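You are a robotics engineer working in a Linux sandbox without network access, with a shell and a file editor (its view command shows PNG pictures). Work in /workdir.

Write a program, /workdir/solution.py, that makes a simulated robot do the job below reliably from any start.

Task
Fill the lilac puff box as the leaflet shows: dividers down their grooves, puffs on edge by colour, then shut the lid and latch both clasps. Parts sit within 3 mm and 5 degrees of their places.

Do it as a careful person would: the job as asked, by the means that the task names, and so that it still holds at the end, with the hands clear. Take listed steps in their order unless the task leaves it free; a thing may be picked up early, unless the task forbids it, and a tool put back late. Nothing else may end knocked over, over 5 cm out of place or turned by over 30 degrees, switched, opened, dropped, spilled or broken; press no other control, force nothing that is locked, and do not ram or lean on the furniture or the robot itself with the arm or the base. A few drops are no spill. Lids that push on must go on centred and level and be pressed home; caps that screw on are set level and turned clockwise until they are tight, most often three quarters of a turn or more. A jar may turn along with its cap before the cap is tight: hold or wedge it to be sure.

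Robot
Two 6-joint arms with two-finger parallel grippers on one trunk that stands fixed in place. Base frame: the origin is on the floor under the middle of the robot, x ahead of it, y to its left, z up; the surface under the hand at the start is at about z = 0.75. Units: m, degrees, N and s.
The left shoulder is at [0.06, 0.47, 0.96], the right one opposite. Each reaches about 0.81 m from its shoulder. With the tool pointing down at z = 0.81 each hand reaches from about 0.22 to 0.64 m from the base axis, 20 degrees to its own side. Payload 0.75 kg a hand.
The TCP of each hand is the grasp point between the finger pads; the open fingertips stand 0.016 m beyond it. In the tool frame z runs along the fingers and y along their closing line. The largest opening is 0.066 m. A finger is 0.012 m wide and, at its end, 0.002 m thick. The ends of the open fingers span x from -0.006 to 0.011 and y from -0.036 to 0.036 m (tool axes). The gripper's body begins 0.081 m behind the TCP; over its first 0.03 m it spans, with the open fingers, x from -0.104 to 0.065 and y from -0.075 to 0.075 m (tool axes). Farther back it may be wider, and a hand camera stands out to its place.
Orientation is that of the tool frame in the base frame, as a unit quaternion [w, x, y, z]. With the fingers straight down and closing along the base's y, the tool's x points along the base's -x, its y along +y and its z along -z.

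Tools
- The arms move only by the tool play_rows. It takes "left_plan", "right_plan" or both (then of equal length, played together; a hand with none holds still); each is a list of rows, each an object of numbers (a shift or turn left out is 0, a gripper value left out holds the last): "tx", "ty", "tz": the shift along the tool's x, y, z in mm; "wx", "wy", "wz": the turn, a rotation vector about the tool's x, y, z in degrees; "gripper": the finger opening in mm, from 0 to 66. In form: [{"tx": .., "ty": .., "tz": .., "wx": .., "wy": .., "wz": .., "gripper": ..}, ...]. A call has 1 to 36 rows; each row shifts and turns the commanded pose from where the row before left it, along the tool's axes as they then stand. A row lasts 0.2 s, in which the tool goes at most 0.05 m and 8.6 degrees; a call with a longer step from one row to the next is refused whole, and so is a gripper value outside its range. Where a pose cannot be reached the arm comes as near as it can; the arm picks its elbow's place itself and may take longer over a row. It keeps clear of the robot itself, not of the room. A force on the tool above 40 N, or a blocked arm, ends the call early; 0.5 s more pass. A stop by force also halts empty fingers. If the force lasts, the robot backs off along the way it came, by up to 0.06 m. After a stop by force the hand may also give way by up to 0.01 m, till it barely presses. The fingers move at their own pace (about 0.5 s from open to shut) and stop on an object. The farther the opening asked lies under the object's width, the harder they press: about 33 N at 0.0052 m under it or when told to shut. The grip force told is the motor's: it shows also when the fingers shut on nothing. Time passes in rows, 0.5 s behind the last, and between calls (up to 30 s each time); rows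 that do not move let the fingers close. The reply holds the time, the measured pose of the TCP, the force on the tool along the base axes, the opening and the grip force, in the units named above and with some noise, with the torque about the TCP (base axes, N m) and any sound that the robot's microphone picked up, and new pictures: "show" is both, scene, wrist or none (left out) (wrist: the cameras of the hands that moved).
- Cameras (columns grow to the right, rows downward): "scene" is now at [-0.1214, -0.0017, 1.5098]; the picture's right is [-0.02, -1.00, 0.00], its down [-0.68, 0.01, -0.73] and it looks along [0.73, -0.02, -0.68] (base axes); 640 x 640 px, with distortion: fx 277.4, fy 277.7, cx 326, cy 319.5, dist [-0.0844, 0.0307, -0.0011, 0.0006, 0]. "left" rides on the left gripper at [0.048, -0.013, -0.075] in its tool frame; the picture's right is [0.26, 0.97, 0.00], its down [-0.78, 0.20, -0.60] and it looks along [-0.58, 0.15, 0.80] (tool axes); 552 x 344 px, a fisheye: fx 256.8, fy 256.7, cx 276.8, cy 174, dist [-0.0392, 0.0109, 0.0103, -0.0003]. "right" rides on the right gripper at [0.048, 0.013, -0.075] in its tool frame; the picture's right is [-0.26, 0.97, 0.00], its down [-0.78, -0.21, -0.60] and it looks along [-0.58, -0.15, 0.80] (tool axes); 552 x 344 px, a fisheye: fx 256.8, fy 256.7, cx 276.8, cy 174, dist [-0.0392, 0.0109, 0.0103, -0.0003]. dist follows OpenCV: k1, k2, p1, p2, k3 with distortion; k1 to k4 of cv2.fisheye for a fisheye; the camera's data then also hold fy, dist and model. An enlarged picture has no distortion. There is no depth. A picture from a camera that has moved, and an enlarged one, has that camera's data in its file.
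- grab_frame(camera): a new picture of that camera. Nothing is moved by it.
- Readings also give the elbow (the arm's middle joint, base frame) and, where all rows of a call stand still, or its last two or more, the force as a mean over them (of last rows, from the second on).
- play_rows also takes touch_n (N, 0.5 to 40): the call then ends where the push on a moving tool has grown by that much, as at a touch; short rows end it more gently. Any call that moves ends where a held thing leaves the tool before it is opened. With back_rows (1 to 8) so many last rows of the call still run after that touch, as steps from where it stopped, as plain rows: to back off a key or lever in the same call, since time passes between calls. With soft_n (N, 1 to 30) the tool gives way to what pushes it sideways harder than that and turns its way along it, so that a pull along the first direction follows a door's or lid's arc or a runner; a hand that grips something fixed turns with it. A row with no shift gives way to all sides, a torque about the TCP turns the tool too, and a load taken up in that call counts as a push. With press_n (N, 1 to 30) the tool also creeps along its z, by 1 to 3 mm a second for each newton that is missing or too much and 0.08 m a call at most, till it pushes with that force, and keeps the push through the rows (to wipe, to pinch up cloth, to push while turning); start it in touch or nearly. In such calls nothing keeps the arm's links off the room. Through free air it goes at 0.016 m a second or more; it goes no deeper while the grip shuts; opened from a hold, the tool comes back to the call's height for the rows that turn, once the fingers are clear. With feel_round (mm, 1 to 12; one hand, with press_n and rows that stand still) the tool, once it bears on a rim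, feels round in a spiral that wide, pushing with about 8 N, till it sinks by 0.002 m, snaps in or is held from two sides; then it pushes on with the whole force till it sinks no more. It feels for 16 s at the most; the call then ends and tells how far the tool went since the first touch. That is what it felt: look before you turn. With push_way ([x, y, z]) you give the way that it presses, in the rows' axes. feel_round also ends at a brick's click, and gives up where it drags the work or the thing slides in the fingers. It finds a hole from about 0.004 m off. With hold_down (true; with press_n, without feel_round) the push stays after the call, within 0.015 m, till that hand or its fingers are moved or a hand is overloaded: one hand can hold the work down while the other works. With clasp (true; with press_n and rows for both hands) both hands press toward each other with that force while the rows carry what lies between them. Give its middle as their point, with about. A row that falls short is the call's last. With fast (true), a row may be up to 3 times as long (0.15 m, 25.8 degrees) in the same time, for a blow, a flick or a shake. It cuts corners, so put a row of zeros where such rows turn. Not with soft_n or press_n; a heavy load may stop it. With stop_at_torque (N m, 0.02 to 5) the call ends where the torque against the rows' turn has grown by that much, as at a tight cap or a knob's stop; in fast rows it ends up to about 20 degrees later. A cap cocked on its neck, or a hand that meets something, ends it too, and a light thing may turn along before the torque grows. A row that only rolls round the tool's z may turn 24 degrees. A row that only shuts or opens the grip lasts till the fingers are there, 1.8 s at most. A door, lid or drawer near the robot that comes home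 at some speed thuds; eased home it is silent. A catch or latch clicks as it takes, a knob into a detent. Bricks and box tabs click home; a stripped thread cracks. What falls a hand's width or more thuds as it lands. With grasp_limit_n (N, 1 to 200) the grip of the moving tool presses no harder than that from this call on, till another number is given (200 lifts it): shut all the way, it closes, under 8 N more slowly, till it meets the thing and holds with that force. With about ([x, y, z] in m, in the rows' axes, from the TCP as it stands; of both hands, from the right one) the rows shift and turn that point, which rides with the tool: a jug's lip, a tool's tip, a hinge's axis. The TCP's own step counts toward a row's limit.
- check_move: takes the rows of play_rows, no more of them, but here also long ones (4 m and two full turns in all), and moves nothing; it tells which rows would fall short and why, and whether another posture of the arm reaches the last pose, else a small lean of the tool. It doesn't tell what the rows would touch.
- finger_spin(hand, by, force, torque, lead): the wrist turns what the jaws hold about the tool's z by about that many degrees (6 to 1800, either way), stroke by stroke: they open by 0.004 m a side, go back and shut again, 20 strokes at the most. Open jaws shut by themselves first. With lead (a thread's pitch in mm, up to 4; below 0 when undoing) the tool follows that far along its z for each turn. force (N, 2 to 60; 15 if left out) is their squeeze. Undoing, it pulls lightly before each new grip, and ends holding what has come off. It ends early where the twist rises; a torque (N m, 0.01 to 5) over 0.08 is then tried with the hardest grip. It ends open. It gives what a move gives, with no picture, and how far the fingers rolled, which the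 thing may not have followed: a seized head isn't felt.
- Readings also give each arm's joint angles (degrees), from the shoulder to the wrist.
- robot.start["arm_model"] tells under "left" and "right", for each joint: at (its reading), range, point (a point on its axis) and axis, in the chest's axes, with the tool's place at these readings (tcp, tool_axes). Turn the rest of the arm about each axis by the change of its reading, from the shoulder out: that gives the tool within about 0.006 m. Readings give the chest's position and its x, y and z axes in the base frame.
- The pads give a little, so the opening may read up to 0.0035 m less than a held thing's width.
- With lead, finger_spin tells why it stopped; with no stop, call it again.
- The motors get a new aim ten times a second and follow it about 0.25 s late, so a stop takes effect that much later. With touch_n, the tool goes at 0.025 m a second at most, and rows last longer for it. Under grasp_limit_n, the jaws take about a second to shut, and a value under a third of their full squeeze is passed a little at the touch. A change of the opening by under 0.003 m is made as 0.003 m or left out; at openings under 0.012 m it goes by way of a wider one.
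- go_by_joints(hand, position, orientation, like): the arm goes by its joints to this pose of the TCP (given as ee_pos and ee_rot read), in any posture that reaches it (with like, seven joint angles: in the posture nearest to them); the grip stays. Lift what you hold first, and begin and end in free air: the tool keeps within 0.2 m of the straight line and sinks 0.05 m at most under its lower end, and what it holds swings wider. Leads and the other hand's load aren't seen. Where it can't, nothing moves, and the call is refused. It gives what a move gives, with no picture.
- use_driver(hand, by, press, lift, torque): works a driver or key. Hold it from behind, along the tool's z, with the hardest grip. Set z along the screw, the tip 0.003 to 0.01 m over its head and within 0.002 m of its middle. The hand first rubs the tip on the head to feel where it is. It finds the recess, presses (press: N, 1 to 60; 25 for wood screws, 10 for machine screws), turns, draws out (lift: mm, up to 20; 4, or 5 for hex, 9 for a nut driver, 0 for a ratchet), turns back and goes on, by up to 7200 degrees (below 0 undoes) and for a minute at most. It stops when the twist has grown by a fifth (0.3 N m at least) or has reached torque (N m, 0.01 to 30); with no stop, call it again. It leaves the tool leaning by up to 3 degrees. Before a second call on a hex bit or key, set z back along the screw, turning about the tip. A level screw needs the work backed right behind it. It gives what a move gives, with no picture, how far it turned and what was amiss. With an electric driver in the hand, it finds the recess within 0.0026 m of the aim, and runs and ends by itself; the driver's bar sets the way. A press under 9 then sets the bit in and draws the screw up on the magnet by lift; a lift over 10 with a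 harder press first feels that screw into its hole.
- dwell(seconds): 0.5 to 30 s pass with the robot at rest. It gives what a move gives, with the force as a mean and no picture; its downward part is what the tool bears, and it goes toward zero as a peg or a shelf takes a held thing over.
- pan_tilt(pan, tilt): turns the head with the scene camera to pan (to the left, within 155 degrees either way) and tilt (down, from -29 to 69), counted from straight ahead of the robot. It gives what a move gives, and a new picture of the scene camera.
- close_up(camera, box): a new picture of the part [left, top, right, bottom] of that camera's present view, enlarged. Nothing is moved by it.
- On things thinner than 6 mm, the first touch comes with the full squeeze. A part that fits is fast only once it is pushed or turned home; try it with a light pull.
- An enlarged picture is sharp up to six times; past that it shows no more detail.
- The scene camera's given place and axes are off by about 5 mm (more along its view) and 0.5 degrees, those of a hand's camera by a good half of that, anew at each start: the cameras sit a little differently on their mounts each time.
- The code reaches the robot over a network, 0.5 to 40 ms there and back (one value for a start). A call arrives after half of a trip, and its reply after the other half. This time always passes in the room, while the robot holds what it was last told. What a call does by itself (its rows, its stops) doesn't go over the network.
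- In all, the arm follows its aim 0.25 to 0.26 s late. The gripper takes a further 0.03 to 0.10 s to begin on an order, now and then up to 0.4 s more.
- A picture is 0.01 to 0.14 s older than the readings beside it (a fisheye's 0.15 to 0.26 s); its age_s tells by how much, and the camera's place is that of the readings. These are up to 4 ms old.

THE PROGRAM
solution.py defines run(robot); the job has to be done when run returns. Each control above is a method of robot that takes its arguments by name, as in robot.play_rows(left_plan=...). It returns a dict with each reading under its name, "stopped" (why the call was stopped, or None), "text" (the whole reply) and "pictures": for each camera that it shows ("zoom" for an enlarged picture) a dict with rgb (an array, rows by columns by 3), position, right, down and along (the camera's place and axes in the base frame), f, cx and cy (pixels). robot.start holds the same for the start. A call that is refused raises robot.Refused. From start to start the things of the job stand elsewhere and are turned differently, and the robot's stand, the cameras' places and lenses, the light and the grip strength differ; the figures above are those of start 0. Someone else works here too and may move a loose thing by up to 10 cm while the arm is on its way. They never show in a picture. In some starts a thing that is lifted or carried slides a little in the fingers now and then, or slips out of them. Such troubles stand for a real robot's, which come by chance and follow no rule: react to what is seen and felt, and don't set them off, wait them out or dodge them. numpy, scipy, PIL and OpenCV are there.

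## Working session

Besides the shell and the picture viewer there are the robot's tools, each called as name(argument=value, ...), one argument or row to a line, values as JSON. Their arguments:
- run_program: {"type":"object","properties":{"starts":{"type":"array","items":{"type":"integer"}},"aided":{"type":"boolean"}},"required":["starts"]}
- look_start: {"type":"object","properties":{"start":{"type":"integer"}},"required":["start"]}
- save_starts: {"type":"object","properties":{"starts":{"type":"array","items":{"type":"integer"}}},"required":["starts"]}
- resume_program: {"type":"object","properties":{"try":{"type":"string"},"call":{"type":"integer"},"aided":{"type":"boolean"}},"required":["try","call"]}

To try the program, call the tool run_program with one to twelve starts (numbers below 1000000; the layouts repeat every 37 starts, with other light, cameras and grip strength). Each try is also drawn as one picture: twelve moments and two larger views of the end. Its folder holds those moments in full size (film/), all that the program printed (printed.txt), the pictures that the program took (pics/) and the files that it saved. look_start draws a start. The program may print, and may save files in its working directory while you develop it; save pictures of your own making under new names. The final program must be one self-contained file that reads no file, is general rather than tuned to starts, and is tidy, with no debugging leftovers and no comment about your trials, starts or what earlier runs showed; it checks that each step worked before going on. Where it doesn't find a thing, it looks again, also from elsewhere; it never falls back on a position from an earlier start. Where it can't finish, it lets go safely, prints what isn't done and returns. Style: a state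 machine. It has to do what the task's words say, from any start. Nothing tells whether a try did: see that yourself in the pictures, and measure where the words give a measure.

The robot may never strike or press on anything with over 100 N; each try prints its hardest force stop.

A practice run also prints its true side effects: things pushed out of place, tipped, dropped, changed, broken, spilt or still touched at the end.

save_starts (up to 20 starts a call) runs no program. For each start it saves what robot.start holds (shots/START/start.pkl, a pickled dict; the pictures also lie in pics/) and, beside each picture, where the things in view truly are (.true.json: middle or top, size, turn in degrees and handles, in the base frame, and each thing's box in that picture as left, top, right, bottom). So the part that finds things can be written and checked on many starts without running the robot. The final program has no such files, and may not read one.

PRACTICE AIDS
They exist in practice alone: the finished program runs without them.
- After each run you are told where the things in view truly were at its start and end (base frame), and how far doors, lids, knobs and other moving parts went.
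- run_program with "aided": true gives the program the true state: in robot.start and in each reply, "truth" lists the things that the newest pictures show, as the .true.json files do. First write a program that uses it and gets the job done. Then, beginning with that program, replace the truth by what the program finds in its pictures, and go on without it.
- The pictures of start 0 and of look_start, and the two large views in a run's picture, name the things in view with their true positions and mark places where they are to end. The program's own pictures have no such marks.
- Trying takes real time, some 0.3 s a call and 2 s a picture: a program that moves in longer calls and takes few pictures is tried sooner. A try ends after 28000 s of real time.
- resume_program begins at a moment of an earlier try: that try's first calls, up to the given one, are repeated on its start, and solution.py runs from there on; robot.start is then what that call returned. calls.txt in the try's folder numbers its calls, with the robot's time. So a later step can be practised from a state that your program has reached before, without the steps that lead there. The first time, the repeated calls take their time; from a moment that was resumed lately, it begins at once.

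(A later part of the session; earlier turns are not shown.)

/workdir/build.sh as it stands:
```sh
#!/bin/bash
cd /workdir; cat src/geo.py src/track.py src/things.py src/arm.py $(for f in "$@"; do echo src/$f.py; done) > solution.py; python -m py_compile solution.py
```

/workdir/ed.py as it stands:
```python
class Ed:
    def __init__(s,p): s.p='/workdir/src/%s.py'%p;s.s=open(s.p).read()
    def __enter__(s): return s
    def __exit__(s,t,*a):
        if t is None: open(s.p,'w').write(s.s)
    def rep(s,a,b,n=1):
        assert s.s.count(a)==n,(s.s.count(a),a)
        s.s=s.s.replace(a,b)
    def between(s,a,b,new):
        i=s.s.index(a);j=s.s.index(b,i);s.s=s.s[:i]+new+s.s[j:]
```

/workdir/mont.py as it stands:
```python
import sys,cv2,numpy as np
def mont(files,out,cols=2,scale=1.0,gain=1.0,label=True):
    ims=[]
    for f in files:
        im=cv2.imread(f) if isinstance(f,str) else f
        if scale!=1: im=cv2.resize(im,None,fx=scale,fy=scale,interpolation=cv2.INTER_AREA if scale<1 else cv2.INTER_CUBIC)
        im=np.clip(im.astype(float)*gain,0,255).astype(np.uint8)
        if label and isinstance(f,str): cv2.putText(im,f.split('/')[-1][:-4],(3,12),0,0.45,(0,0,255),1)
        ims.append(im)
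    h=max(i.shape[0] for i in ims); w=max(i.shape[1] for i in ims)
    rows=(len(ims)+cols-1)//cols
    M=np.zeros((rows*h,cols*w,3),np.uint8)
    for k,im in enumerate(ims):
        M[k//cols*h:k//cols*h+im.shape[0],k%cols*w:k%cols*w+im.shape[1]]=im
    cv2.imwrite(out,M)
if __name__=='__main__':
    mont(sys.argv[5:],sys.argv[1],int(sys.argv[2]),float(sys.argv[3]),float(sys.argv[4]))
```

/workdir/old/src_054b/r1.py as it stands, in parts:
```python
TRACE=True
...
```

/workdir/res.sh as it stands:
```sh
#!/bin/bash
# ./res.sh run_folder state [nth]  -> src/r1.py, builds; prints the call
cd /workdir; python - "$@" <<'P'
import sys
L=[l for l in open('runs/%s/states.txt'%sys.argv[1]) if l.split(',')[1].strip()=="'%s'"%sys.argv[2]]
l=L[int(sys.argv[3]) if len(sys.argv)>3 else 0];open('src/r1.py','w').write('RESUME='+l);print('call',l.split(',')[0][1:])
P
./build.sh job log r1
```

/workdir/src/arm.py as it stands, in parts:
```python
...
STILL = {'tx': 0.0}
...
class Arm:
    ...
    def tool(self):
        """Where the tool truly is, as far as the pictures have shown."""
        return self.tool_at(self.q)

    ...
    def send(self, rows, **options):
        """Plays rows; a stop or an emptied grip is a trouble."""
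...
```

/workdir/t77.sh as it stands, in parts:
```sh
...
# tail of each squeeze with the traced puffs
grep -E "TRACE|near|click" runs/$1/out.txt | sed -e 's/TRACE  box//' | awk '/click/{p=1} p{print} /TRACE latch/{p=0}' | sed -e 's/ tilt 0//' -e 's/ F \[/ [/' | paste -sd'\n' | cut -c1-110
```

```bash
cd /workdir && sed -n 1,200p runs/063_start508/out.txt | cut -c1-190 | sed -n 8,90p; grep -n -B12 -A8 "stopped" runs/063_start507/out.txt | cut -c1-200 | head -60
```

```text
  1 l rack ok W3 s 1.00 n 169 b 0.97 moved [-7.3  2.1  1.3] tip [  7.4  -2.3 226.2] [ -0.2 -10.4  -1. ]
  2 l rack ok  s 0.84 n 105 b 0.75 moved [ 2.3 -0.3 -0.2] tip [ -2.  -78.9 121.5] [  0.2 -20.1  -0.3]
  3 l rack ok  s 0.78 n 58 b 0.58 moved [ 0.2 -0.9  0. ] tip [  1.1 -74.   75.3] [ -0.1 -20.3   0.3]
STATE seat_divider call 17 t 31 goal 2
  4 l box ok  s 0.84 n 135 b 0.68 moved [-0.3 -0.5 -0.1] tip [ -4.2  -0.5 121.6] [ -0.  -26.8  -0.2]
  4    held ok s 0.93 n 82 by [0.7 0.1 0. ] [ 0.3 -0.6 -0.5] at [ -2.7  -0.5 113.4] [ 0.3 -7.1 -0.6]
  5 l box ok  s 0.79 n 92 b 0.59 moved [ 1.1 -0.2 -0.1] tip [  2.6  -0.6 104.1] [ -0.2 -27.5   0.9]
  5    held ok s 0.88 n 77 by [-0.   0.   0.2] [ 0.  0. -0.] at [ 4.1 -0.6 96.1] [-0.1 -7.8  0.4]
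    drawn [ 2.3  2.1 -5.7] [ 0.4 -0.  -0.1]
  6 l box ok  s 0.68 n 40 b 0.57 moved [-0.7  1.6 -0.1] tip [-1.2 -0.1 78.2] [  0.1 -22.5   0.8]
  6    held ok s 0.80 n 71 by [-0.6 -0.   0.8] [-0. -0. -0.] at [-0.9 -0.1 70.9] [ 0.2 -2.8  0.3]
    ends [-44.55  -0.19  10.73  45.34   0.26  15.15]
    depth [-0.3  1.  -3.8] [ 0.5 -0.2  0.1]
    depth [-0.7  0.6 -2.8] [ 0.4  0.3 -0.2]
STATE leave_divider call 29 t 50 goal 2
  7 l box ok  s 0.76 n 59 b 0.69 moved [-0.6  0.6  0.2] tip [ 1.7 62.8 83.1] [  0.2 -18.8  -0.5]
    seated 2 0.001111761866723059
STATE fetch_divider call 33 t 55 goal 2
  8 r box ok W3 s 0.94 n 88 b 0.89 moved [-4.2  4.5  0.1] tip [-98.1 -51.2 218.4] [-2.4 -7.6 -0.2]
  9 r box ok  s 0.88 n 168 b 0.78 moved [ 2.6  1.4 -0.7] tip [ -3.2   1.6 118.9] [  1.4 -31.9   0.1]
  10 r box ok  s 0.67 n 82 b 0.63 moved [ 0.8 -0.2  0.1] tip [ 0.7 -0.  70.9] [  0.1 -32.4  -0.1]
STATE seat_divider call 46 t 77 goal 4
  11 r box ok  s 0.90 n 123 b 0.81 moved [-2.5  0.1 -0.2] tip [  4.8 -90.8 120.3] [  0.2 -38.9  -0.3]
  11    held ok s 0.93 n 77 by [ 1.5  0.1 -0. ] [0.6 0.4 0.2] at [  6.8 -90.6 112.9] [ 0.8 -6.4  0. ]
  12 r box ok  s 0.83 n 88 b 0.65 moved [ 0.5  1.5 -0.1] tip [ -0.1 -88.7 104.2] [ -0.2 -39.8   0.1]
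  12    held ok s 0.83 n 70 by [ 0.1 -0.  -0.1] [-0.   0.3 -0. ] at [  2.  -88.6  96.8] [ 0.4 -7.   0.2]
    drawn [-0.1  0.2  0.4] [ 0.1 -0.3  0.4]
  13 r box ok  s 0.72 n 71 b 0.67 moved [-2.3  1.3 -1.1] tip [ -2.1 -88.5  81.8] [  0.1 -35.7   0.8]
  13    held ok s 0.77 n 67 by [ 0.1 -0.  -2.6] [-0.  -0.6 -0. ] at [ -0.2 -88.4  71.7] [ 0.4 -3.5  1. ]
    ends [-43.5   -0.94  10.96  46.32   0.58  16.49]
    depth [-1.6 -0.7 -0.5] [ 0.1 -0.   0. ]
    depth [-0.8 -0.6 -1.6] [-0.2  0.3  0.3]
STATE leave_divider call 57 t 94 goal 4
  14 r box ok  s 0.64 n 49 b 0.49 moved [ 2.2 -0.6  0.9] tip [  -2.1 -149.3   84.8] [ -1.1 -33.1   0. ]
    seated 4 0.0005292678851716165
STATE fetch_divider call 61 t 99 goal 4
  15 l rack ok  s 0.91 n 125 b 0.87 moved [ 0.6 -0.2  0.2] tip [ -1.8 -37.4 120. ] [ -0.5 -11.4  -0.1]
  16 l rack ok  s 0.96 n 74 b 0.90 moved [-0.9 -0.1  0. ] tip [  1.5 -36.6  78.6] [  0.  -12.1  -0.2]
STATE seat_divider call 73 t 118 goal 2
  17 l box ok W3 s 0.80 n 117 b 0.65 moved [-2.  -7.6  0.2] tip [ -6.7   4.4 122.6] [  0.2 -18.4  -0.4]
  17    held ok s 0.99 n 89 by [-0.5 -0.7 -0. ] [ 0.5 -0.5 -0.3] at [ -6.6   3.8 113.4] [ 0.8 -6.8 -0.6]
  18 l box ok  s 0.84 n 82 b 0.69 moved [ 1.3 -0.2 -0.2] tip [  3.8   2.8 104.1] [ -0.6 -19.1   0.5]
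  18    held ok s 0.99 n 91 by [-0.   0.   0.1] [ 0. -0.  0.] at [ 4.  2. 95.] [-0.1 -7.5  0.2]
    drawn [4.6 0.8 0.8] [-0.1 -0.5  0.6]
  19 l box ok  s 0.65 n 34 b 0.39 moved [ 3.   0.1 -0. ] tip [-5.5  1.7 88.3] [ -0.5 -14.    0.8]
  19    held NO 0.41 s 0.44 n 28 by [0. 0. 0.] [0. 0. 0.] at [-6.1  1.  79.2] [-0.  -2.4  0.5]
    ends [-49.91   0.59  19.34  40.01   1.33  23.14]
STATE seat_divider call 87 t 139 goal 2
  20 l box ok  s 0.81 n 121 b 0.63 moved [-3.7  0.5  0. ] tip [  4.2  -0.1 123.7] [ -0.8 -18.1   0.3]
  20    held ok s 1.00 n 60 by [3.1 0.  1. ] [ 0.  -9.4  0.1] at [  7.1  -1.  115.9] [ -0.3 -15.9   0. ]
  21 l box ok  s 0.89 n 55 b 0.80 moved [ 1.6 -0.8 -0. ] tip [ -1.6   2.4 100.4] [-0.3 -9.5  0.3]
  21    held ok s 0.98 n 59 by [0.  0.  0.1] [0.  0.2 0. ] at [ 0.2  1.7 92.4] [ 0.2 -7.2  0. ]
    drawn [5.5 0.9 1.1] [-0.2 -0.4  0.6]
  22 l box ok  s 0.69 n 25 b 0.64 moved [ 0.8  0.2 -0.1] tip [-5.8  0.8 88. ] [-0.4 -5.1  0.5]
  22    held ok s 0.61 n 39 by [-1.1 -0.  -4.2] [0.  1.6 0. ] at [-5.6  0.  75.6] [ 0.1 -1.2  0.2]
    ends [-50.04  -0.13  16.7   39.94   0.25  18.52]
STATE seat_divider call 100 t 158 goal 2
  23 l box ok  s 0.82 n 113 b 0.67 moved [-3.3  0.3  0.3] tip [ -2.4   0.6 126.5] [ -0.4 -10.1  -0.5]
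  23    held ok s 0.64 n 41 by [-1.1  0.  -0.8] [0.  1.4 0. ] at [ -2.1  -0.2 113.3] [ 0.2 -4.7 -0.8]
    FORCE left seat_divider [ 15. -16.  -1.] reach 0.584 tipz 107 rows 5  [-47.  52.  42.   6.  82. -76.]
  24 l box ok  s 0.80 n 69 b 0.68 moved [ 2.1  0.  -0.2] tip [ -0.4   0.6 106.2] [ -0.3 -12.9   0.5]
  24    held NO 0.48 s 0.53 n 39 by [0. 0. 0.] [0. 0. 0.] at [ 0.6 -0.1 93.1] [ 0.2 -7.5  0.2]
    drawn [ 1.6 -0.2  2.4] [-0.1  0.3  0.1]
  25 l box ok  s 0.88 n 35 b 0.73 moved [-0.4 -0.7  0.1] tip [-4.2  2.7 86. ] [-0.5 -7.8  0. ]
  25    held ok s 0.64 n 42 by [-0.7  0.  -0.2] [ 0.  -0.3  0. ] at [-5.1  1.9 72.5] [ 0.  -2.8 -0.2]
    ends [-48.71   2.06  12.4   41.19   1.73  16.73]
STATE seat_divider call 110 t 171 goal 2
  26 l box ok  s 0.81 n 117 b 0.65 moved [-1.6  0.4  0. ] tip [  0.4   0.6 127.7] [ -0.4 -11.4   0.1]
  26    held ok s 0.70 n 47 by [-2.2 -0.  -0.4] [0.  2.1 0. ] at [ -1.8  -0.1 113.6] [ 0.2 -4.2 -0.2]
  27 l box ok  s 0.79 n 75 b 0.56 moved [ 1.8  0.1 -0.1] tip [  0.8   0.9 108.5] [ -0.3 -14.3   0.1]
  27    held NO 0.49 s 0.54 n 40 by [0. 0. 0.] [0. 0. 0.] at [-0.6  0.2 94.3] [ 0.2 -7.2 -0.1]
    drawn [ 0.7  0.1 -1.6] [0.3 0.1 0.3]
  28 l box ok  s 0.88 n 37 b 0.78 moved [0.1 0.4 0. ] tip [-1.6  0.2 87. ] [-0.7 -9.8  0.3]
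  28    held ok s 0.62 n 43 by [-1.   0.  -0.6] [ 0.  -0.2  0. ] at [-5.1 -0.6 72.3] [-0.2 -2.9  0.1]
    ends [-48.66  -0.77  12.06  41.22  -0.61  16.58]
STATE seat_divider call 122 t 186 goal 2
  29 l box ok  s 0.83 n 126 b 0.69 moved [-1.3 -0.   0.1] tip [  2.4   1.6 129.5] [ -0.5 -13.2  -0.1]
  29    held NO 0.54 s 0.56 n 42 by [0. 0. 0.] [0. 0. 0.] at [ -0.2   0.9 114.6] [ 0.1 -6.3 -0.4]
  30 l box ok  s 0.85 n 87 b 0.72 moved [ 2.4 -0.1 -0.2] tip [  4.    1.9 110. ] [ -0.2 -14.7   0.3]
  30    held NO 0.54 s 0.54 n 42 by [0. 0. 0.] [0. 0. 0.] at [ 1.8  1.2 95.1] [ 0.3 -7.8  0.1]
    drawn [ 0.2  0.1 -0.5] [-0.3  0.2 -0.3]
  31 l box ok  s 0.76 n 32 b 0.72 moved [-0.  -0.7  0.1] tip [-0.4  0.5 87.9] [-0.7 -9.5  0.5]
  31    held ok s 0.64 n 45 by [-1.   0.   0.3] [0.  0.6 0. ] at [-5.  -0.4 73.5] [-0.2 -2.   0.2]
207-  74    held ok s 0.86 n 65 by [-0.2  0.   0.2] [-0.   0.   0.1] at [-0.9 56.  37.9] [-0.3 -0.8 -0.1]
208-AT right 3 [ 0.1 -0.9  6.9] [-0.3 -0.8 -0.1]
209-  75 r box ok  s 0.69 n 80 b 0.59 moved [-1.3  1.8 -0.3] tip [ 0.1 55.3 91.5] [ 0.1 -9.  -0.2]
210-  75    spot purple puff s 0.91 n 70 [-0.8 -0.3  0.6] [ 0.2 -0.  -0. ]
211-SEEN right 2 [-1.2  0.6  0. ] [-0.8 -0.   0.7]
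212-  75    spot purple puff s 0.96 n 74 [ 0.5 -0.5  0.2] [-0.9 -0.   0.3]
213-SEEN right 3 [ 0.6 -0.5  0. ] [-0.9 -0.   0.3]
214-STATE fetch_puff call 334 t 485 goal 3
215-  76 r tray ok  s 0.79 n 98 b 0.69 moved [-5.1  3.7  0.2] tip [-71.8  75.4 120.7] [-0.1 -2.  -0.5]
216-  77 r tray ok  s 0.82 n 83 b 0.70 moved [ 2.7  0.2 -0.1] tip [-81.3  76.5  79.9] [-0.1 -1.7 -0. ]
217-  77    spot pink puff s 0.91 n 70 [1.3 0.  0.3] [0.3 0.  0.2]
218-STATE seat_puff call 342 t 497 goal 4
219:  stopped stopped in row 8 (right hand): the held thing left the tool; the commanded pose is now the measured one
220-Trouble: the pink puff has left the fingers
221-STATE regroup call 345 t 502 goal 4
222-STATE find_puff call 348 t 506 goal 4
223-  78 r box ok  s 0.97 n 180 b 0.88 moved [-3.1 -0.7 -0. ] tip [ 17.7 -41.3 195.3] [-2.1  4.6 44.1]
224-  78    spot pink puff s 0.91 n 71 [ 34.3 -57.5 -88.2] [-0.1 -2.9  1.1]
225-    stray [  18.2 -111.8   31. ] [-0.8 -0.7  4.4] [-0.08  1.   -0.01]
226-  79 r box ok  s 0.81 n 67 b 0.70 moved [-1.7 -2.  -0.2] tip [  37.4 -120.6  132.6] [-4.6 18.8 23.7]
227-  79    spot pink puff s 0.88 n 69 [-1.9 -2.3 -0. ] [ 0.9 -0.  -0. ]
--
470-LATCH 0 left 10 1.0
471-  149 l box ok W9 s 0.81 n 170 b 0.54 moved [ 1.7 -2.  -0.4] tip [-40.6  78.5 126.7] [  6.1 -22.2 -89.8]
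472-    front 0.06231671501931903
473-STATE latch call 676 t 937 goal 10
474-TRACE latch box [344. -16. 779.] 16.9 tilt 0 div 0.7 puffs 0 0 -1 1 1 0 0 1 0 0 mean 0.4
475-LATCH 1 right 10 1.0
476-  150 r box ok W3 s 0.80 n 161 b 0.70 moved [-2.2  7.  -0.8] tip [-38.8 -85.8 130.3] [ -5.5 -22.   90.4]
477-    front 0.0754682149833147
478-     near [-65.3 -78.1  75.8] far [ -6.3 -77.8  95. ] al 18.0 w 62.0 0.2 F [ 1.4 -0.5  3.4]
479-  151 r box ok  s 0.81 n 147 b 0.73 moved [ 0.2  0.2 -0.1] tip [-36.5 -78.   84.9] [ -6.  -21.9  90.7]
480-     near [-60.4 -76.5  55.1] far [ -1.7 -76.3  74.3] al 18.0 w 61.8 0.1 F [-8.1 -4.4  4.8]
481-    P near [-46.4 -69.9  50.3] far [ 11.9 -69.9  73.5] al 21.7 w 62.8 2.0 F [-9.  -5.6 23.8]
482:  stopped stopped in row 2 (right hand): the force on the tool passed its limit at 43 N (the readings are from after the stop); the commanded pose is now the measured one
483-    42.0 near [-43.  -69.   50.5] far [ 14.6 -69.6  74.4] al 22.5 w 62.4 0.1 F [-0.9 -0.  -0.3]
484-     near [-43.  -69.   50.5] far [ 14.6 -69.5  74.4] al 22.5 w 62.4 0.2 F [-0.8  0.4  0.2]
485-     near [-42.9 -69.   50.5] far [ 14.6 -69.5  74.4] al 22.5 w 62.3 0.5 F [-0.6  0.4  0.3]
486-    63.3 near [-42.9 -69.   50.5] far [ 14.6 -69.5  74.4] al 22.5 w 62.3 0.1 F [-0.3  0.5  0.4]
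487-  heard click
488-     near [-46.3 -70.6  52.2] far [ 11.7 -71.2  75. ] al 21.5 w 62.3 0.0 F [-0.2  0.5 -5.6]
489-     near [-45.6 -69.6  63.8] far [ 12.4 -70.   86.7] al 21.5 w 62.3 0.0 F [-0.8  0.1 -5. ]
490-     near [-47.  -69.6  64.2] far [ 14.4 -70.2  88.5] al 21.6 w 66.0 0.1 F [ 0.  -0.2 -5.4]
```

```bash
cd /workdir && ./res.sh 063_start506 latch; ./build.sh job log r1 tr; python mont.py v/m.jpg 3 0.75 1 runs/063_start508/d0{18,19,20,22,25,28}.jpg
```

```text
call 844
```

View /workdir/v/m.jpg

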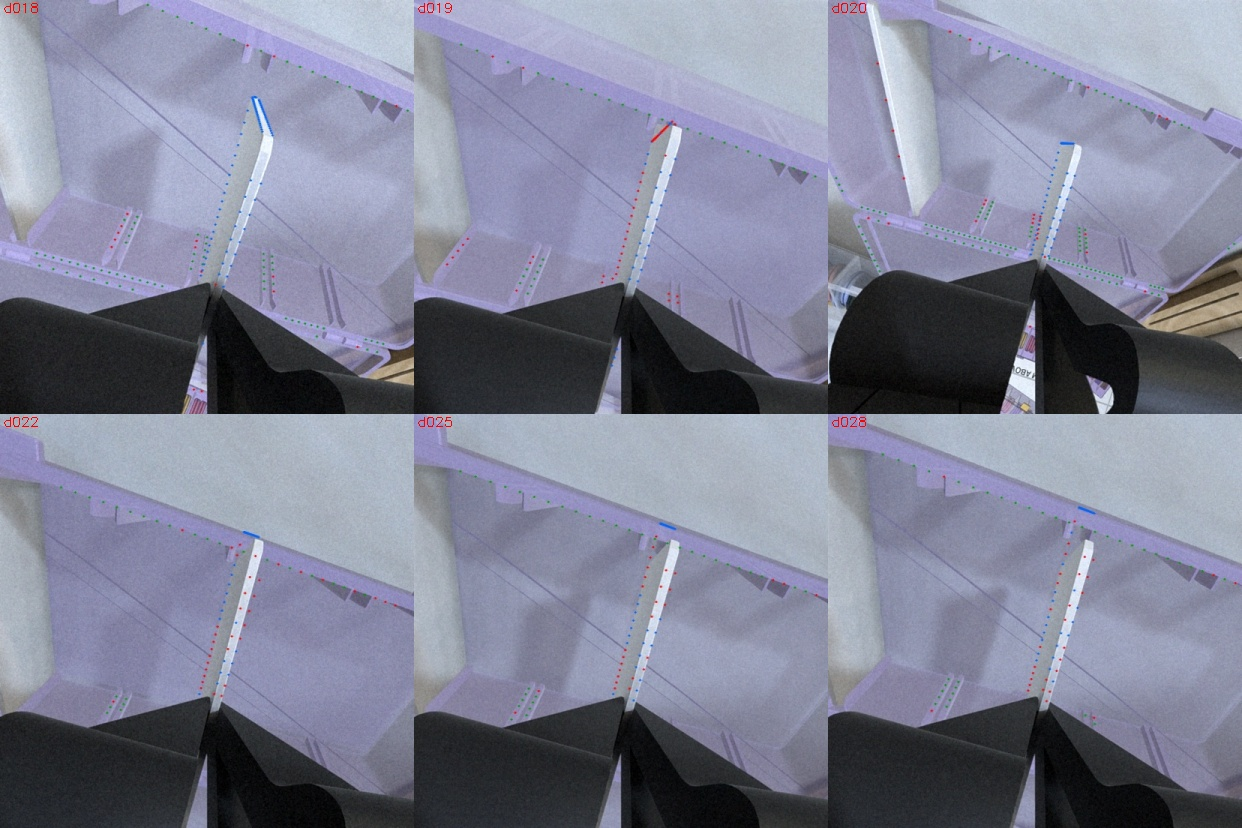

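```bash
cd /workdir && grep -n "def inspect" -A32 src/arm.py; grep -n "^class Divider" -A40 src/things.py; grep -n "^class Fit" -A75 src/track.py
```

```text
342:    def inspect(self, view):
343-        """Fits the pose of the held part to a picture; trust is then 1, or else the share of it that showed as expected."""
344-        part, self.trust = self.part, 0.0
345-        pads = pose(p=inv(self.held)[:3, 3] * [1, 0, 1]) @ shift(z=-0.009)
346-        for scale, share in ((1, 0.6), (3.5, 0.66)):
347-            fit = Fit(view, part.edges, lambda x: inv(self.mount) @ self.held @ pads @ form(part, x) @ inv(pads),
348-                      part.play * scale, np.ceil(0.04 * scale * view.f[0]))
349-            self.trust = self.trust or fit.share * min(fit.count / 16, 1)
350-            if fit.share >= share and fit.count >= 15:
351-                self.held = self.held @ pads @ from_vec(fit.x) @ inv(pads)
352-                part.play, self.trust = part.later_play, 1.0
353-                break
354-
355-    def spot(self, part, guesses, view, sigma, wide=None):
356-        """The pose of a part that fits a picture best, sought near some guesses, or as wide round them; or None."""
357-        seen = inv(self.tool @ self.mount)
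358-        if wide is not None:
359-            guesses = guesses[:1] + roam(view, seen, part, guesses, wide)
360-        best, most = None, 0.45
361-        for guess in guesses:
362-            fit = Fit(view, part.edges, lambda x: seen @ guess @ form(part, x), sigma,
363-                      np.ceil(2.5 * sigma[:3].max() / max((seen @ guess)[2, 3], 0.05) * view.f[0] + 3))
364-            if fit.share > most and fit.count >= 15:
365-                best, most = guess @ from_vec(fit.x), fit.share
366-        return best
113:class Divider:
114-    """A plate that the hand's camera sees almost edge on: its first picture, taken at a known depth, tells how
115-    it lies between the pads, and later ones how it has slid in their plane."""
116-    name = 'divider'
117-    thinnest, thickest, narrow, squash = 0.0005, 0.004, 1.0, 0.95
118-    play = np.r_[0.002, 0.0005, 0.00002, np.radians([0.7, 0.7, 0.5]), 0.15]
119-    later_play = np.r_[0.002, 0.00002, 0.002, np.radians([0.02, 2, 0.02]), 0.1]
120-    half = np.array([0.0465, 0.00115, 0.027])
121-
122-    def edges(self, view, T, reach):
123-        eye, (x, y, z) = inv(T)[:3, 3], self.half
124-        s = np.sign(eye[1])
125-        sides = [((0.005 - x, d, z), (x - 0.005, d, z), 0.003) for d in (-y, y)]
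126-        sides += [((0.002 - x, s * y, -z), (x - 0.002, s * y, -z), 0.003)]
127-        for end in (-x, x):
128-            sides.append(((end, s * y, 0.002 - z), (end, s * y, z - 0.005), 0.002))
129-            if eye[0] / end > 1.1:
130-                sides.append(((end, -s * y, 0.002 - z), (end, -s * y, z - 0.005), 0.002))
131-                sides.append(((end, -y / 3, -z), (end, y / 3, -z), 0.0002))
132-        lines = np.vstack([line_points(*side) for side in sides])
133-        return find_steps(view, view.tones, T, lines, reach, 0.04)
134-
135-    @staticmethod
136-    def regrip(u, tilt):
137-        """A way for another hand to take it, picked by three numbers u between -1 and 1:
138-        a turn of its frame, and the tool's pose."""
139-        spin = turn('y', 180 * (u[1] > 0)) @ turn('z', 180 * (u[2] > 0))
140-        return spin, hand_at(spin @ shift(0.012 * u[0], 0, DIVIDER_GRIP), tilt)
141-
142-
143-class LooseDivider(Divider):
144-    """A divider as it shows from any side, to be found and taken up again."""
145-    corners = corners_of((-1, 1), (0,), (-1, 1))[[0, 2, 3, 1]] * Divider.half
146-    face = corners_of(np.linspace(-0.8, 0.8, 7), (0,), np.linspace(-0.3, 0.7, 4)) * Divider.half
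147-    doubt = np.r_[0.005, 0.004, 0.005, np.radians([7, 7, 7])]
148-
149-    def edges(self, view, T, reach):
150-        eye, (x, y, z) = inv(T)[:3, 3], self.half
151-        near, lines = np.sign(eye[1]) * y, []
152-        for s in (-1, 1):
153-            faces = (near, -near) if s * eye[2] > z + 0.5 * abs(eye[1]) else (-near,) if s * eye[2] > z else (near,)
116:class Fit:
117-    """Fits numbers x, known to within sigma, so that a model at place(x) meets its edges in a view."""
118-
119-    def __init__(self, view, edges, place, sigma, reach, start=None):
120-        self.view, self.edges, self.place, self.sigma = view, edges, place, sigma
121-        self.x = np.zeros(len(sigma)) if start is None else start
122-        while reach > 4:
123-            self.scan(reach)
124-            reach = np.ceil(reach / 2.5)
125-        for reach in (4, 3, 2.5):
126-            self.refine(reach)
127-        self.T = place(self.x)
128-        self.met = (np.abs(misses(view, self.T, self.found)) < 1.0) & (self.found[:, 7] > 0)
129-        self.count = int(self.met.sum())
130-        self.share = self.count / max(len(self.found), 1)
131-
132-    def scan(self, reach):
133-        """Draws ever closer rounds of trials that gather the most edge strength."""
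134-        rows = self.edges(self.view, self.place(self.x), reach)
135-        if len(rows) < 6:
136-            return
137-        J = slopes(lambda x: misses(self.view, self.place(x), rows), self.x)[1]
138-        strength = np.clip(rows[:, 7:] / 4, 0, 1).astype(np.float32)
139-        middle, step = strength.shape[1] // 2, np.zeros(len(self.x))
140-        for spread in reach * np.array([0.5, 0.5, 0.3, 0.2, 0.1, 0.05]):
141-            scores = cv2.GaussianBlur(strength, (0, 0), 0.5 + spread / 3, sigmaY=1e-3)
142-            scores[:, [0, -1]] = 0
143-            trials = step + draw_steps(J, self.sigma, spread, 1500)
144-            at = np.clip(np.rint(2 * trials @ J.T).astype(int) + middle, 0, 2 * middle)
145-            gathered = scores[np.arange(len(J)), at].sum(1)
146-            step = trials[np.argmax(gathered - 0.3 * np.sum(((self.x + trials) / self.sigma) ** 2, 1))]
147-        self.x = self.x + step
148-
149-    def refine(self, reach):
150-        self.found = found = best_peaks(self.edges(self.view, self.place(self.x), reach))
151-        prior = 1 / (2 * self.sigma) ** 2
152-        for _ in range(3):
153-            r, J = slopes(lambda x: misses(self.view, self.place(x), found), self.x)
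154-            w = found[:, 7] / (1 + (r / (reach / 2.5)) ** 2) ** 2
155-            self.x = self.x - np.linalg.solve(J.T @ (J * w[:, None]) + np.diag(prior), J.T @ (w * r) + prior * self.x)
156-        self.J = J
157-
158-    def lesser_share(self, i, j):
159-        """The share of the edges that are met, among those that tell number i or those that tell j, whichever is less."""
160-        first = np.abs(self.J[:, i]) > np.abs(self.J[:, j])
161-        return min((self.met[group].sum() + 2) / (group.sum() + 4) for group in (first, ~first))
162-
163-
164-def form(part, x):
165-    """A part as a grip has shaped it, after a small move by six numbers and a change of its thickness by a seventh."""
166-    return from_vec(x) @ np.diag([part.narrow, part.squash + x[6], 1, 1])
167-
168-
169-def search(view, thing, place, sigma, count):
170-    """Draws trials of numbers x for the best cover of a thing's colour patch: x and a score up to 1."""
171-    colouring = np.nan_to_num(thing.colouring(view) - 0.5).astype(np.float32)
172-    x = np.zeros(len(sigma))
173-    for spread in (60, 30, 15, 8, 4):
174-        points, signs = thing.patch(np.linalg.inv(place(x))[:3, 3])
175-        uv, J = slopes(lambda x: view.pixels(apply(place(x), points)), x)
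176-        near = np.all(np.abs(uv - [view.w / 2, view.h / 2]) < 0.6 * view.w, 1) & (apply(place(x), points)[:, 2] > 0.03)
177-        if near.sum() < 10:
178-            return x, 0.0
179-        steps = draw_steps(J[near].reshape(-1, len(x)), sigma, spread, count)
180-        blurred = cv2.GaussianBlur(colouring, (0, 0), 1 + spread / 15)
181-        scores = sample(blurred, uv[near] + np.tensordot(steps, J[near], (1, 2)), 0.0) @ signs[near]
182-        x = x + steps[np.argmax(scores - 0.001 * np.sum(((x + steps) / sigma) ** 2, 1))]
183-    return x, scores.max()
184-
185-
186-def roam(view, seen, thing, guesses, sigma):
187-    """Shifts and turns guessed poses onto a thing's colour patch, and keeps the best few at each height."""
188-    def moved(guess, x):
189-        return pose(p=x[:3]) @ guess @ from_vec(np.r_[0, 0, 0, x[3:]])
190-
191-    levels = {}
```

resume_program(
  try="063_start506",
  call=844,
  aided=true,
)

```text
start 506: the program ran to its end; ended at 1283 s after 113 calls; force stops 0; side effects: none; picture: runs/064_start506/film.png
truly, at the start (base frame, m): lilac puff box middle [0.518, 0.149, 0.779], turned -84.0 degrees; divider middle [0.556, 0.535, 0.785], turned -115.0 degrees; divider middle [0.54, 0.501, 0.785], turned -115.0 degrees; divider middle [0.524, 0.467, 0.785], turned -115.0 degrees; divider middle [0.508, 0.432, 0.785], turned -115.0 degrees; divider middle [0.491, 0.398, 0.785], turned -115.0 degrees; brown cushion puff middle [0.476, -0.066, 0.785], turned -5.0 degrees; brown cushion puff middle [0.541, -0.229, 0.785], turned -5.0 degrees; purple cushion puff middle [0.386, -0.162, 0.785], turned -5.0 degrees; purple cushion puff middle [0.551, -0.125, 0.785], turned -5.0 degrees; pink cushion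 puff middle [0.461, -0.221, 0.785], turned -5.0 degrees; pink cushion puff middle [0.396, -0.058, 0.785], turned -5.0 degrees; yellow cushion puff middle [0.471, -0.117, 0.785], turned -5.0 degrees; yellow cushion puff middle [0.546, -0.177, 0.785], turned -5.0 degrees; green cushion puff middle [0.391, -0.11, 0.785], turned -5.0 degrees; green cushion puff middle [0.466, -0.169, 0.785], turned -5.0 degrees
truly, at the end (base frame, m): lilac puff box middle [0.537, 0.133, 0.779], turned -87.0 degrees; divider middle [0.535, 0.221, 0.781], turned -87.0 degrees; divider middle [0.537, 0.176, 0.781], turned -87.0 degrees; divider middle [0.539, 0.133, 0.781], turned -87.0 degrees; divider middle [0.541, 0.089, 0.781], turned -87.0 degrees; divider middle [0.543, 0.045, 0.781], turned -87.0 degrees; brown cushion puff middle [0.532, 0.234, 0.781], turned 2.0 degrees; brown cushion puff middle [0.531, 0.252, 0.781], turned 2.0 degrees; purple cushion puff middle [0.534, 0.192, 0.781], turned 2.0 degrees; purple cushion puff middle [0.534, 0.209, 0.781], turned 2.0 degrees; pink cushion puff middle [0.537, 0.163, 0.781], turned 2.0 degrees; pink cushion puff middle [0.537, 0.145, 0.781], turned 1.0 degrees; yellow cushion puff middle [0.539, 0.099, 0.781], turned 1.0 degrees; yellow cushion puff middle [0.538, 0.118, 0.781], turned 2.0 degrees; green cushion puff middle [0.541, 0.055, 0.781], turned 0.0 degrees; green cushion puff middle [0.54, 0.073, 0.781], turned 1.0 degrees
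Done: the box is filled, shut and latched.
Done score: n 15 worst P9 3.6 P7 3.5 P8 3.3 yaw 3
```

```bash
cd /workdir && grep -E "TRACE|near|click" runs/064_start506/out.txt | sed -e 's/TRACE  box//' -e 's/ tilt 0//' -e 's/ F \[/ [/' | awk '/near/{a=$0;next} /click/{print;next} {print a " |" $0; a=""}' | sed -e 's/  */ /g' -e 's/puffs.*mean/m/' | cut -c1-150
```

```text
 |TRACE latch box [519. 138. 779.] 1.6 div 0.5 m 0.6
 near [-61. 76.7 54.9] far [-2.3 76.6 73.8] al 17.9 w 61.7 0.1 [-9.1 5. 3.3] | [520. 138. 779.] 1.3 div -0.1 m -0.0
 P near [-44. 67. 49.4] far [13.1 67.6 72.8] al 22.3 w 61.7 1.0 [-6.9 3.7 20.1] | [536. 131. 779.] -0.0 div -0.1 m -2.0
 42.0 near [-42.2 66.9 49.2] far [13.6 67.6 72.7] al 22.8 w 60.5 3.0 [-5.9 3. 30.8] | [536. 131. 779.] 0.0 div -0.1 m -1.5
 42.0 near [-40.7 66.6 48.5] far [14. 67.3 72.5] al 23.7 w 59.8 4.8 [-9.6 5.8 29.6] | [536. 131. 779.] -0.1 div 0.5 m -1.2
 42.0 near [-40.6 66.5 48.7] far [14.1 67.1 72.8] al 23.7 w 59.8 7.1 [-9.5 6.2 28.2] | [537. 131. 779.] 0.0 div -0.1 m -2.1
 42.0 near [-40.6 66.4 48.8] far [14.2 67.1 72.9] al 23.7 w 59.8 10.1 [-8.8 5.9 27.5] | [537. 131. 779.] 0.0 div -0.1 m -2.1
 42.0 near [-40.5 66.4 48.8] far [14.2 67. 72.9] al 23.8 w 59.8 9.8 [-8.6 5.8 26.9] | [537. 131. 779.] 0.0 div -0.1 m -2.0
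 42.0 near [-40.4 66.3 48.8] far [14.3 67. 72.9] al 23.8 w 59.8 13.1 [-5.3 3.2 26.6] | [537. 131. 779.] 0.0 div -0.1 m -1.8
 42.0 near [-40. 66.4 48.9] far [14.4 67. 72.9] al 23.8 w 59.5 16.0 [-4.2 2.2 26. ] | [537. 131. 779.] 0.0 div -0.1 m -1.8
 42.0 near [-40. 66.4 48.9] far [14.4 67. 72.9] al 23.8 w 59.5 16.0 [-4.3 2.2 26.3] | [537. 131. 779.] 0.0 div -0.1 m -1.8
 42.0 near [-39.6 66.3 48.8] far [14.5 66.9 72.8] al 23.9 w 59.2 19.8 [-4.2 1.9 25.6] | [537. 131. 779.] 0.0 div -0.1 m -1.8
 42.0 near [-39.5 66.3 48.8] far [14.6 66.9 72.8] al 24.0 w 59.2 18.8 [-4.4 2.3 26. ] | [537. 131. 779.] 0.0 div -0.1 m -1.6
 42.0 near [-39.4 66.2 48.8] far [14.7 66.7 72.9] al 24.0 w 59.2 18.0 [-4.2 2.1 25.6] | [537. 131. 779.] 0.0 div -0.1 m -1.3
 heard click
 42.0 near [-38.9 66.2 48.9] far [14.6 66.7 72.8] al 24.1 w 58.6 24.9 [-4.1 2.4 25.3] | [537. 131. 779.] -0.3 div 0.1 m -1.4
 near [-38.9 66.2 48.7] far [14.8 66.7 72.8] al 24.2 w 58.9 7.0 [-2.9 1.4 26.4] | [537. 130. 779.] -0.3 div 0.1 m -1.3
 near [-39.2 66.2 48.7] far [14.8 66.5 72.9] al 24.1 w 59.2 3.7 [-5.9 2.9 25.6] | [537. 130. 779.] -0.4 div 0.3 m -1.3
 60.2 near [-39.3 66.3 48.5] far [16.2 67.4 73.2] al 24.0 w 60.8 7.1 [-3.4 2.2 24.7] | [537. 130. 779.] -0.4 div 0.3 m -1.9
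 near [-39.7 67.1 49.1] far [16.1 67.8 73.3] al 23.5 w 60.8 6.5 [ 0.9 -1.6 12.6] | [537. 131. 779.] -0.3 div 0.1 m -2.1
 near [-42.8 69.7 50.9] far [12.5 70. 73.4] al 22.1 w 59.8 3.5 [ 2.2 -2.2 6. ] | [535. 132. 779.] 0.0 div -0.1 m -2.4
 near [-48. 72.6 52.9] far [ 7.4 72.6 73.8] al 20.7 w 59.2 2.2 [-0.5 0.7 2.9] | [532. 135. 779.] 0.8 div -0.1 m -2.1
 near [-52.5 76. 54.8] far [ 3.1 75.9 74.2] al 19.2 w 58.9 1.0 [ 0.2 -0.5 -3.5] | [530. 137. 779.] 1.3 div 0.9 m -1.1
 near [-54.8 77.8 61.4] far [ 1.2 77.9 79.9] al 18.3 w 58.9 0.0 [-0.2 0.1 -5.4] | [530. 137. 779.] 1.3 div 0.9 m -1.1
 near [-57.7 77.7 60.7] far [ 4.7 77.8 81.4] al 18.3 w 65.7 0.1 [-0.4 0.5 -5.2] | [530. 137. 779.] 1.3 div 0.9 m -1.1
 |TRACE latch box [530. 137. 779.] 1.3 div 0.9 m -1.1
 |TRACE latch box [530. 137. 779.] 1.3 div 0.9 m -1.1
 near [-64. -72.6 55.9] far [ -5.3 -72.7 74.8] al 17.9 w 61.7 0.0 [-10.4 9.4 3.7] | [531. 136. 779.] 1.3 div -0.1 m -1.6
 P near [-50.2 -82.6 50.7] far [ 7.2 -82. 73.6] al 21.7 w 61.7 0.8 [-4. 2.4 18.1] | [541. 128. 779.] 3.1 div -0.1 m -1.7
 42.0 near [-47.4 -83.6 50.4] far [ 8.4 -82.9 73.7] al 22.7 w 60.5 12.4 [-5.2 3.3 28. ] | [542. 128. 779.] 3.3 div -0.3 m -2.0
 42.0 near [-46.5 -83.7 50. ] far [ 8.7 -82.8 73.8] al 23.4 w 60.1 5.3 [-1.2 -1.7 29.1] | [542. 128. 779.] 3.1 div -0.1 m -2.0
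 42.0 near [-46.3 -83.8 50. ] far [ 8.8 -82.9 73.9] al 23.5 w 60.1 5.2 [-0.5 -0.7 27.6] | [542. 127. 779.] 3.3 div 0.1 m -1.6
 42.0 near [-46.1 -83.9 49.9] far [ 8.7 -82.9 73.7] al 23.5 w 59.8 9.6 [-0.8 -1.5 27.5] | [542. 127. 779.] 3.3 div 0.1 m -1.4
 heard click
 42.0 near [-44.9 -84.2 49.5] far [ 9.1 -83.3 73.7] al 24.2 w 59.2 11.5 [-0.5 -1. 26.9] | [542. 127. 779.] 3.0 div 0.5 m -1.2
 near [-44.8 -84. 49.5] far [ 9.1 -83.1 73.9] al 24.3 w 59.2 6.7 [-3.7 3.1 25.1] | [542. 127. 779.] 3.3 div 0.7 m -1.1
 near [-44.9 -84.2 49.5] far [ 9.1 -83.3 73.7] al 24.2 w 59.2 3.6 [-5. 3.4 25.2] | [543. 127. 779.] 3.3 div -0.3 m -2.1
 60.2 near [-44.8 -84.2 49.4] far [ 10.3 -83.1 74.2] al 24.2 w 60.5 6.4 [-3.5 2.8 24.4] | [543. 127. 779.] 3.3 div -0.3 m -2.5
 near [-45. -84. 49.7] far [ 9.9 -83.1 74.3] al 24.1 w 60.1 5.7 [-1.5 1.1 14.6] | [543. 127. 779.] 3.3 div -0.3 m -2.5
 near [-47.1 -80.9 50.6] far [ 8.2 -80.9 74.2] al 23.1 w 60.1 5.0 [-1.7 0.7 9. ] | [541. 129. 779.] 3.1 div -0.1 m -2.0
 near [-49.8 -78.2 52.4] far [ 5.1 -78.2 74.5] al 21.9 w 59.2 3.6 [-2.9 2.4 6.2] | [538. 132. 779.] 3.0 div 0.5 m -1.6
 near [-53.3 -75. 54.1] far [ 1.6 -75. 74.7] al 20.5 w 58.6 1.0 [-7.5 8.8 2.9] | [537. 133. 779.] 2.6 div -0.1 m -1.8
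 near [-53.5 -74.4 59.9] far [ 1.3 -74.3 79.7] al 19.8 w 58.3 0.1 [-7.5 8.7 -0.8] | [537. 133. 779.] 2.6 div -0.1 m -1.8
 near [-56.7 -74.8 59.6] far [ 5.3 -74.7 82.1] al 19.9 w 66.0 0.1 [-6.2 7.1 0.2] | [537. 133. 779.] 2.6 div -0.1 m -1.8
 |TRACE latch box [537. 133. 779.] 2.6 div -0.1 m -1.8
 |TRACE finish box [537. 133. 779.] 2.6 div -0.1 m -1.8
```

```bash
cd /workdir && python - <<'E'
from ed import Ed
with Ed('job') as e:
    e.rep('''            arm.send([STILL] * 10, press_n=press, push_way=list(way @ arm.tool[:3, :3]))
''','''            for share in np.linspace(0.2, 1, 5):
                arm.send([STILL] * 6, press_n=share * press, push_way=list(way @ arm.tool[:3, :3]))
''')
E
cat > t78.sh <<'E'
#!/bin/bash
# press phase of each squeeze with the traced puffs
grep -E "TRACE|near|click" runs/$1/out.txt | sed -e 's/TRACE  box//' -e 's/ tilt 0//' -e 's/ F \[/ [/' | awk '/near/{a=$0;next} /click/{print;next} {print a " |" $0; a=""}' | sed -e 's/  */ /g' -e 's/puffs.*mean/m/' | awk '/^ P/{print prev; prev=""; print; n=1; next} n==1{print; n=0; next} /click|TRACE/{print;next} {prev=$0}' | grep -v '^$' | uniq | cut -c1-150
E
chmod +x t78.sh; ./res.sh 063_start506 latch; ./build.sh job log r1 tr
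```

```text
call 844
```

resume_program(
  try="063_start506",
  call=844,
  aided=true,
)

```text
start 506: the program ran to its end; ended at 1301 s after 136 calls; force stops 0; side effects: none; picture: runs/065_start506/film.png
truly, at the start (base frame, m): lilac puff box middle [0.518, 0.149, 0.779], turned -84.0 degrees; divider middle [0.556, 0.535, 0.785], turned -115.0 degrees; divider middle [0.54, 0.501, 0.785], turned -115.0 degrees; divider middle [0.524, 0.467, 0.785], turned -115.0 degrees; divider middle [0.508, 0.432, 0.785], turned -115.0 degrees; divider middle [0.491, 0.398, 0.785], turned -115.0 degrees; brown cushion puff middle [0.476, -0.066, 0.785], turned -5.0 degrees; brown cushion puff middle [0.541, -0.229, 0.785], turned -5.0 degrees; purple cushion puff middle [0.386, -0.162, 0.785], turned -5.0 degrees; purple cushion puff middle [0.551, -0.125, 0.785], turned -5.0 degrees; pink cushion puff middle [0.461, -0.221, 0.785], turned -5.0 degrees; pink cushion puff middle [0.396, -0.058, 0.785], turned -5.0 degrees; yellow cushion puff middle [0.471, -0.117, 0.785], turned -5.0 degrees; yellow cushion puff middle [0.546, -0.177, 0.785], turned -5.0 degrees; green cushion puff middle [0.391, -0.11, 0.785], turned -5.0 degrees; green cushion puff middle [0.466, -0.169, 0.785], turned -5.0 degrees
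truly, at the end (base frame, m): lilac puff box middle [0.536, 0.135, 0.779], turned -88.0 degrees; divider middle [0.535, 0.223, 0.781], turned -88.0 degrees; divider middle [0.537, 0.179, 0.781], turned -88.0 degrees; divider middle [0.538, 0.135, 0.781], turned -88.0 degrees; divider middle [0.54, 0.091, 0.781], turned -88.0 degrees; divider middle [0.541, 0.047, 0.781], turned -88.0 degrees; brown cushion puff middle [0.53, 0.237, 0.781], turned 2.0 degrees; brown cushion puff middle [0.529, 0.255, 0.781], turned 2.0 degrees; purple cushion puff middle [0.531, 0.195, 0.781], turned 2.0 degrees; purple cushion puff middle [0.531, 0.212, 0.781], turned 2.0 degrees; pink cushion puff middle [0.534, 0.167, 0.781], turned 2.0 degrees; pink cushion puff middle [0.534, 0.148, 0.781], turned 1.0 degrees; yellow cushion puff middle [0.536, 0.101, 0.781], turned 1.0 degrees; yellow cushion puff middle [0.535, 0.121, 0.781], turned 1.0 degrees; green cushion puff middle [0.54, 0.057, 0.781], turned 1.0 degrees; green cushion puff middle [0.536, 0.074, 0.781], turned 0.0 degrees
Done: the box is filled, shut and latched.
Done score: n 15 worst P3 5.9 P8 5.6 P0 5.2 yaw 2
```

```bash
cd /workdir && ./t78.sh $(ls runs | tail -1)
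```

```text
 |TRACE latch box [519. 138. 779.] 1.6 div 0.5 m 0.6
 near [-61.3 76.8 54.8] far [-2.4 76.4 74. ] al 18.1 w 62.0 0.5 [-8.4 5.4 3.5] | [520. 138. 779.] 1.3 div -0.1 m -0.1
 P near [-57.8 74.9 53.8] far [ 0.6 74.6 73.7] al 18.8 w 61.7 0.2 [-7.6 4.3 6.8] | [523. 137. 779.] 0.7 div -0.3 m -0.8
 P near [-54.4 73.1 52.8] far [ 3.7 73.1 73.7] al 19.7 w 61.7 0.1 [-6.4 3.7 11.8] | [526. 136. 779.] 0.3 div -0.3 m -1.2
 P near [-50.7 71. 51.6] far [ 7.3 71.1 73.5] al 20.7 w 62.0 0.6 [-4.1 2.1 15.8] | [529. 135. 779.] -0.3 div 0.1 m -1.6
 P near [-47.5 69.2 50.4] far [10.2 69.5 73.2] al 21.6 w 62.0 0.5 [-4.9 2.7 21.6] | [532. 134. 779.] -0.3 div 0.1 m -2.1
 P near [-45.5 68.1 49.5] far [11.5 68.5 73.1] al 22.4 w 61.7 0.1 [-8.5 4.9 29.9] | [533. 133. 779.] -0.4 div 0.3 m -1.9
 42.0 near [-42.9 67.7 49.3] far [12.6 68.2 73.2] al 23.3 w 60.5 3.4 [-11. 6.7 29.2] | [534. 133. 779.] -0.4 div 0.3 m -2.0
 heard click
 |TRACE latch box [529. 138. 779.] 1.0 div 0.1 m -2.2
 near [-61.7 -73.1 55.6] far [ -3.3 -73.1 74.6] al 18.0 w 61.4 0.1 [-9.5 8.8 3.6] | [529. 138. 779.] 0.9 div 0.3 m -1.9
 P near [-58. -75.5 54.4] far [ 0.4 -75.5 74.3] al 18.8 w 61.7 0.1 [-5. 3.8 6.4] | [532. 136. 779.] 1.6 div 0.1 m -2.3
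 P near [-55.2 -77.8 53.4] far [ 2.9 -77.7 74.2] al 19.7 w 61.7 0.7 [-1.4 -0.1 11. ] | [535. 134. 779.] 2.2 div -0.5 m -3.1
 P near [-53.2 -78.7 52.5] far [ 4.7 -78.4 73.9] al 20.3 w 61.7 0.8 [-1.6 -0.4 15.9] | [536. 133. 779.] 2.2 div 0.3 m -2.8
 P near [-50.5 -80.8 51.2] far [ 7.3 -80.3 73.6] al 21.2 w 62.0 1.1 [-2.3 0.7 20.3] | [539. 131. 779.] 2.3 div 0.1 m -2.9
 P near [-48.5 -82. 50.6] far [ 8.7 -81.4 73.7] al 22.0 w 61.7 0.7 [-2.9 1. 28. ] | [541. 130. 779.] 2.3 div -0.3 m -3.6
 42.0 near [-46.2 -82.5 49.9] far [ 9.1 -81.9 73.5] al 23.2 w 60.1 3.2 [-6. 3.9 29.2] | [541. 130. 779.] 2.6 div -0.1 m -3.4
 heard click
 |TRACE latch box [536. 135. 779.] 2.0 div 0.1 m -3.8
 |TRACE finish box [536. 135. 779.] 2.0 div 0.1 m -3.8
```

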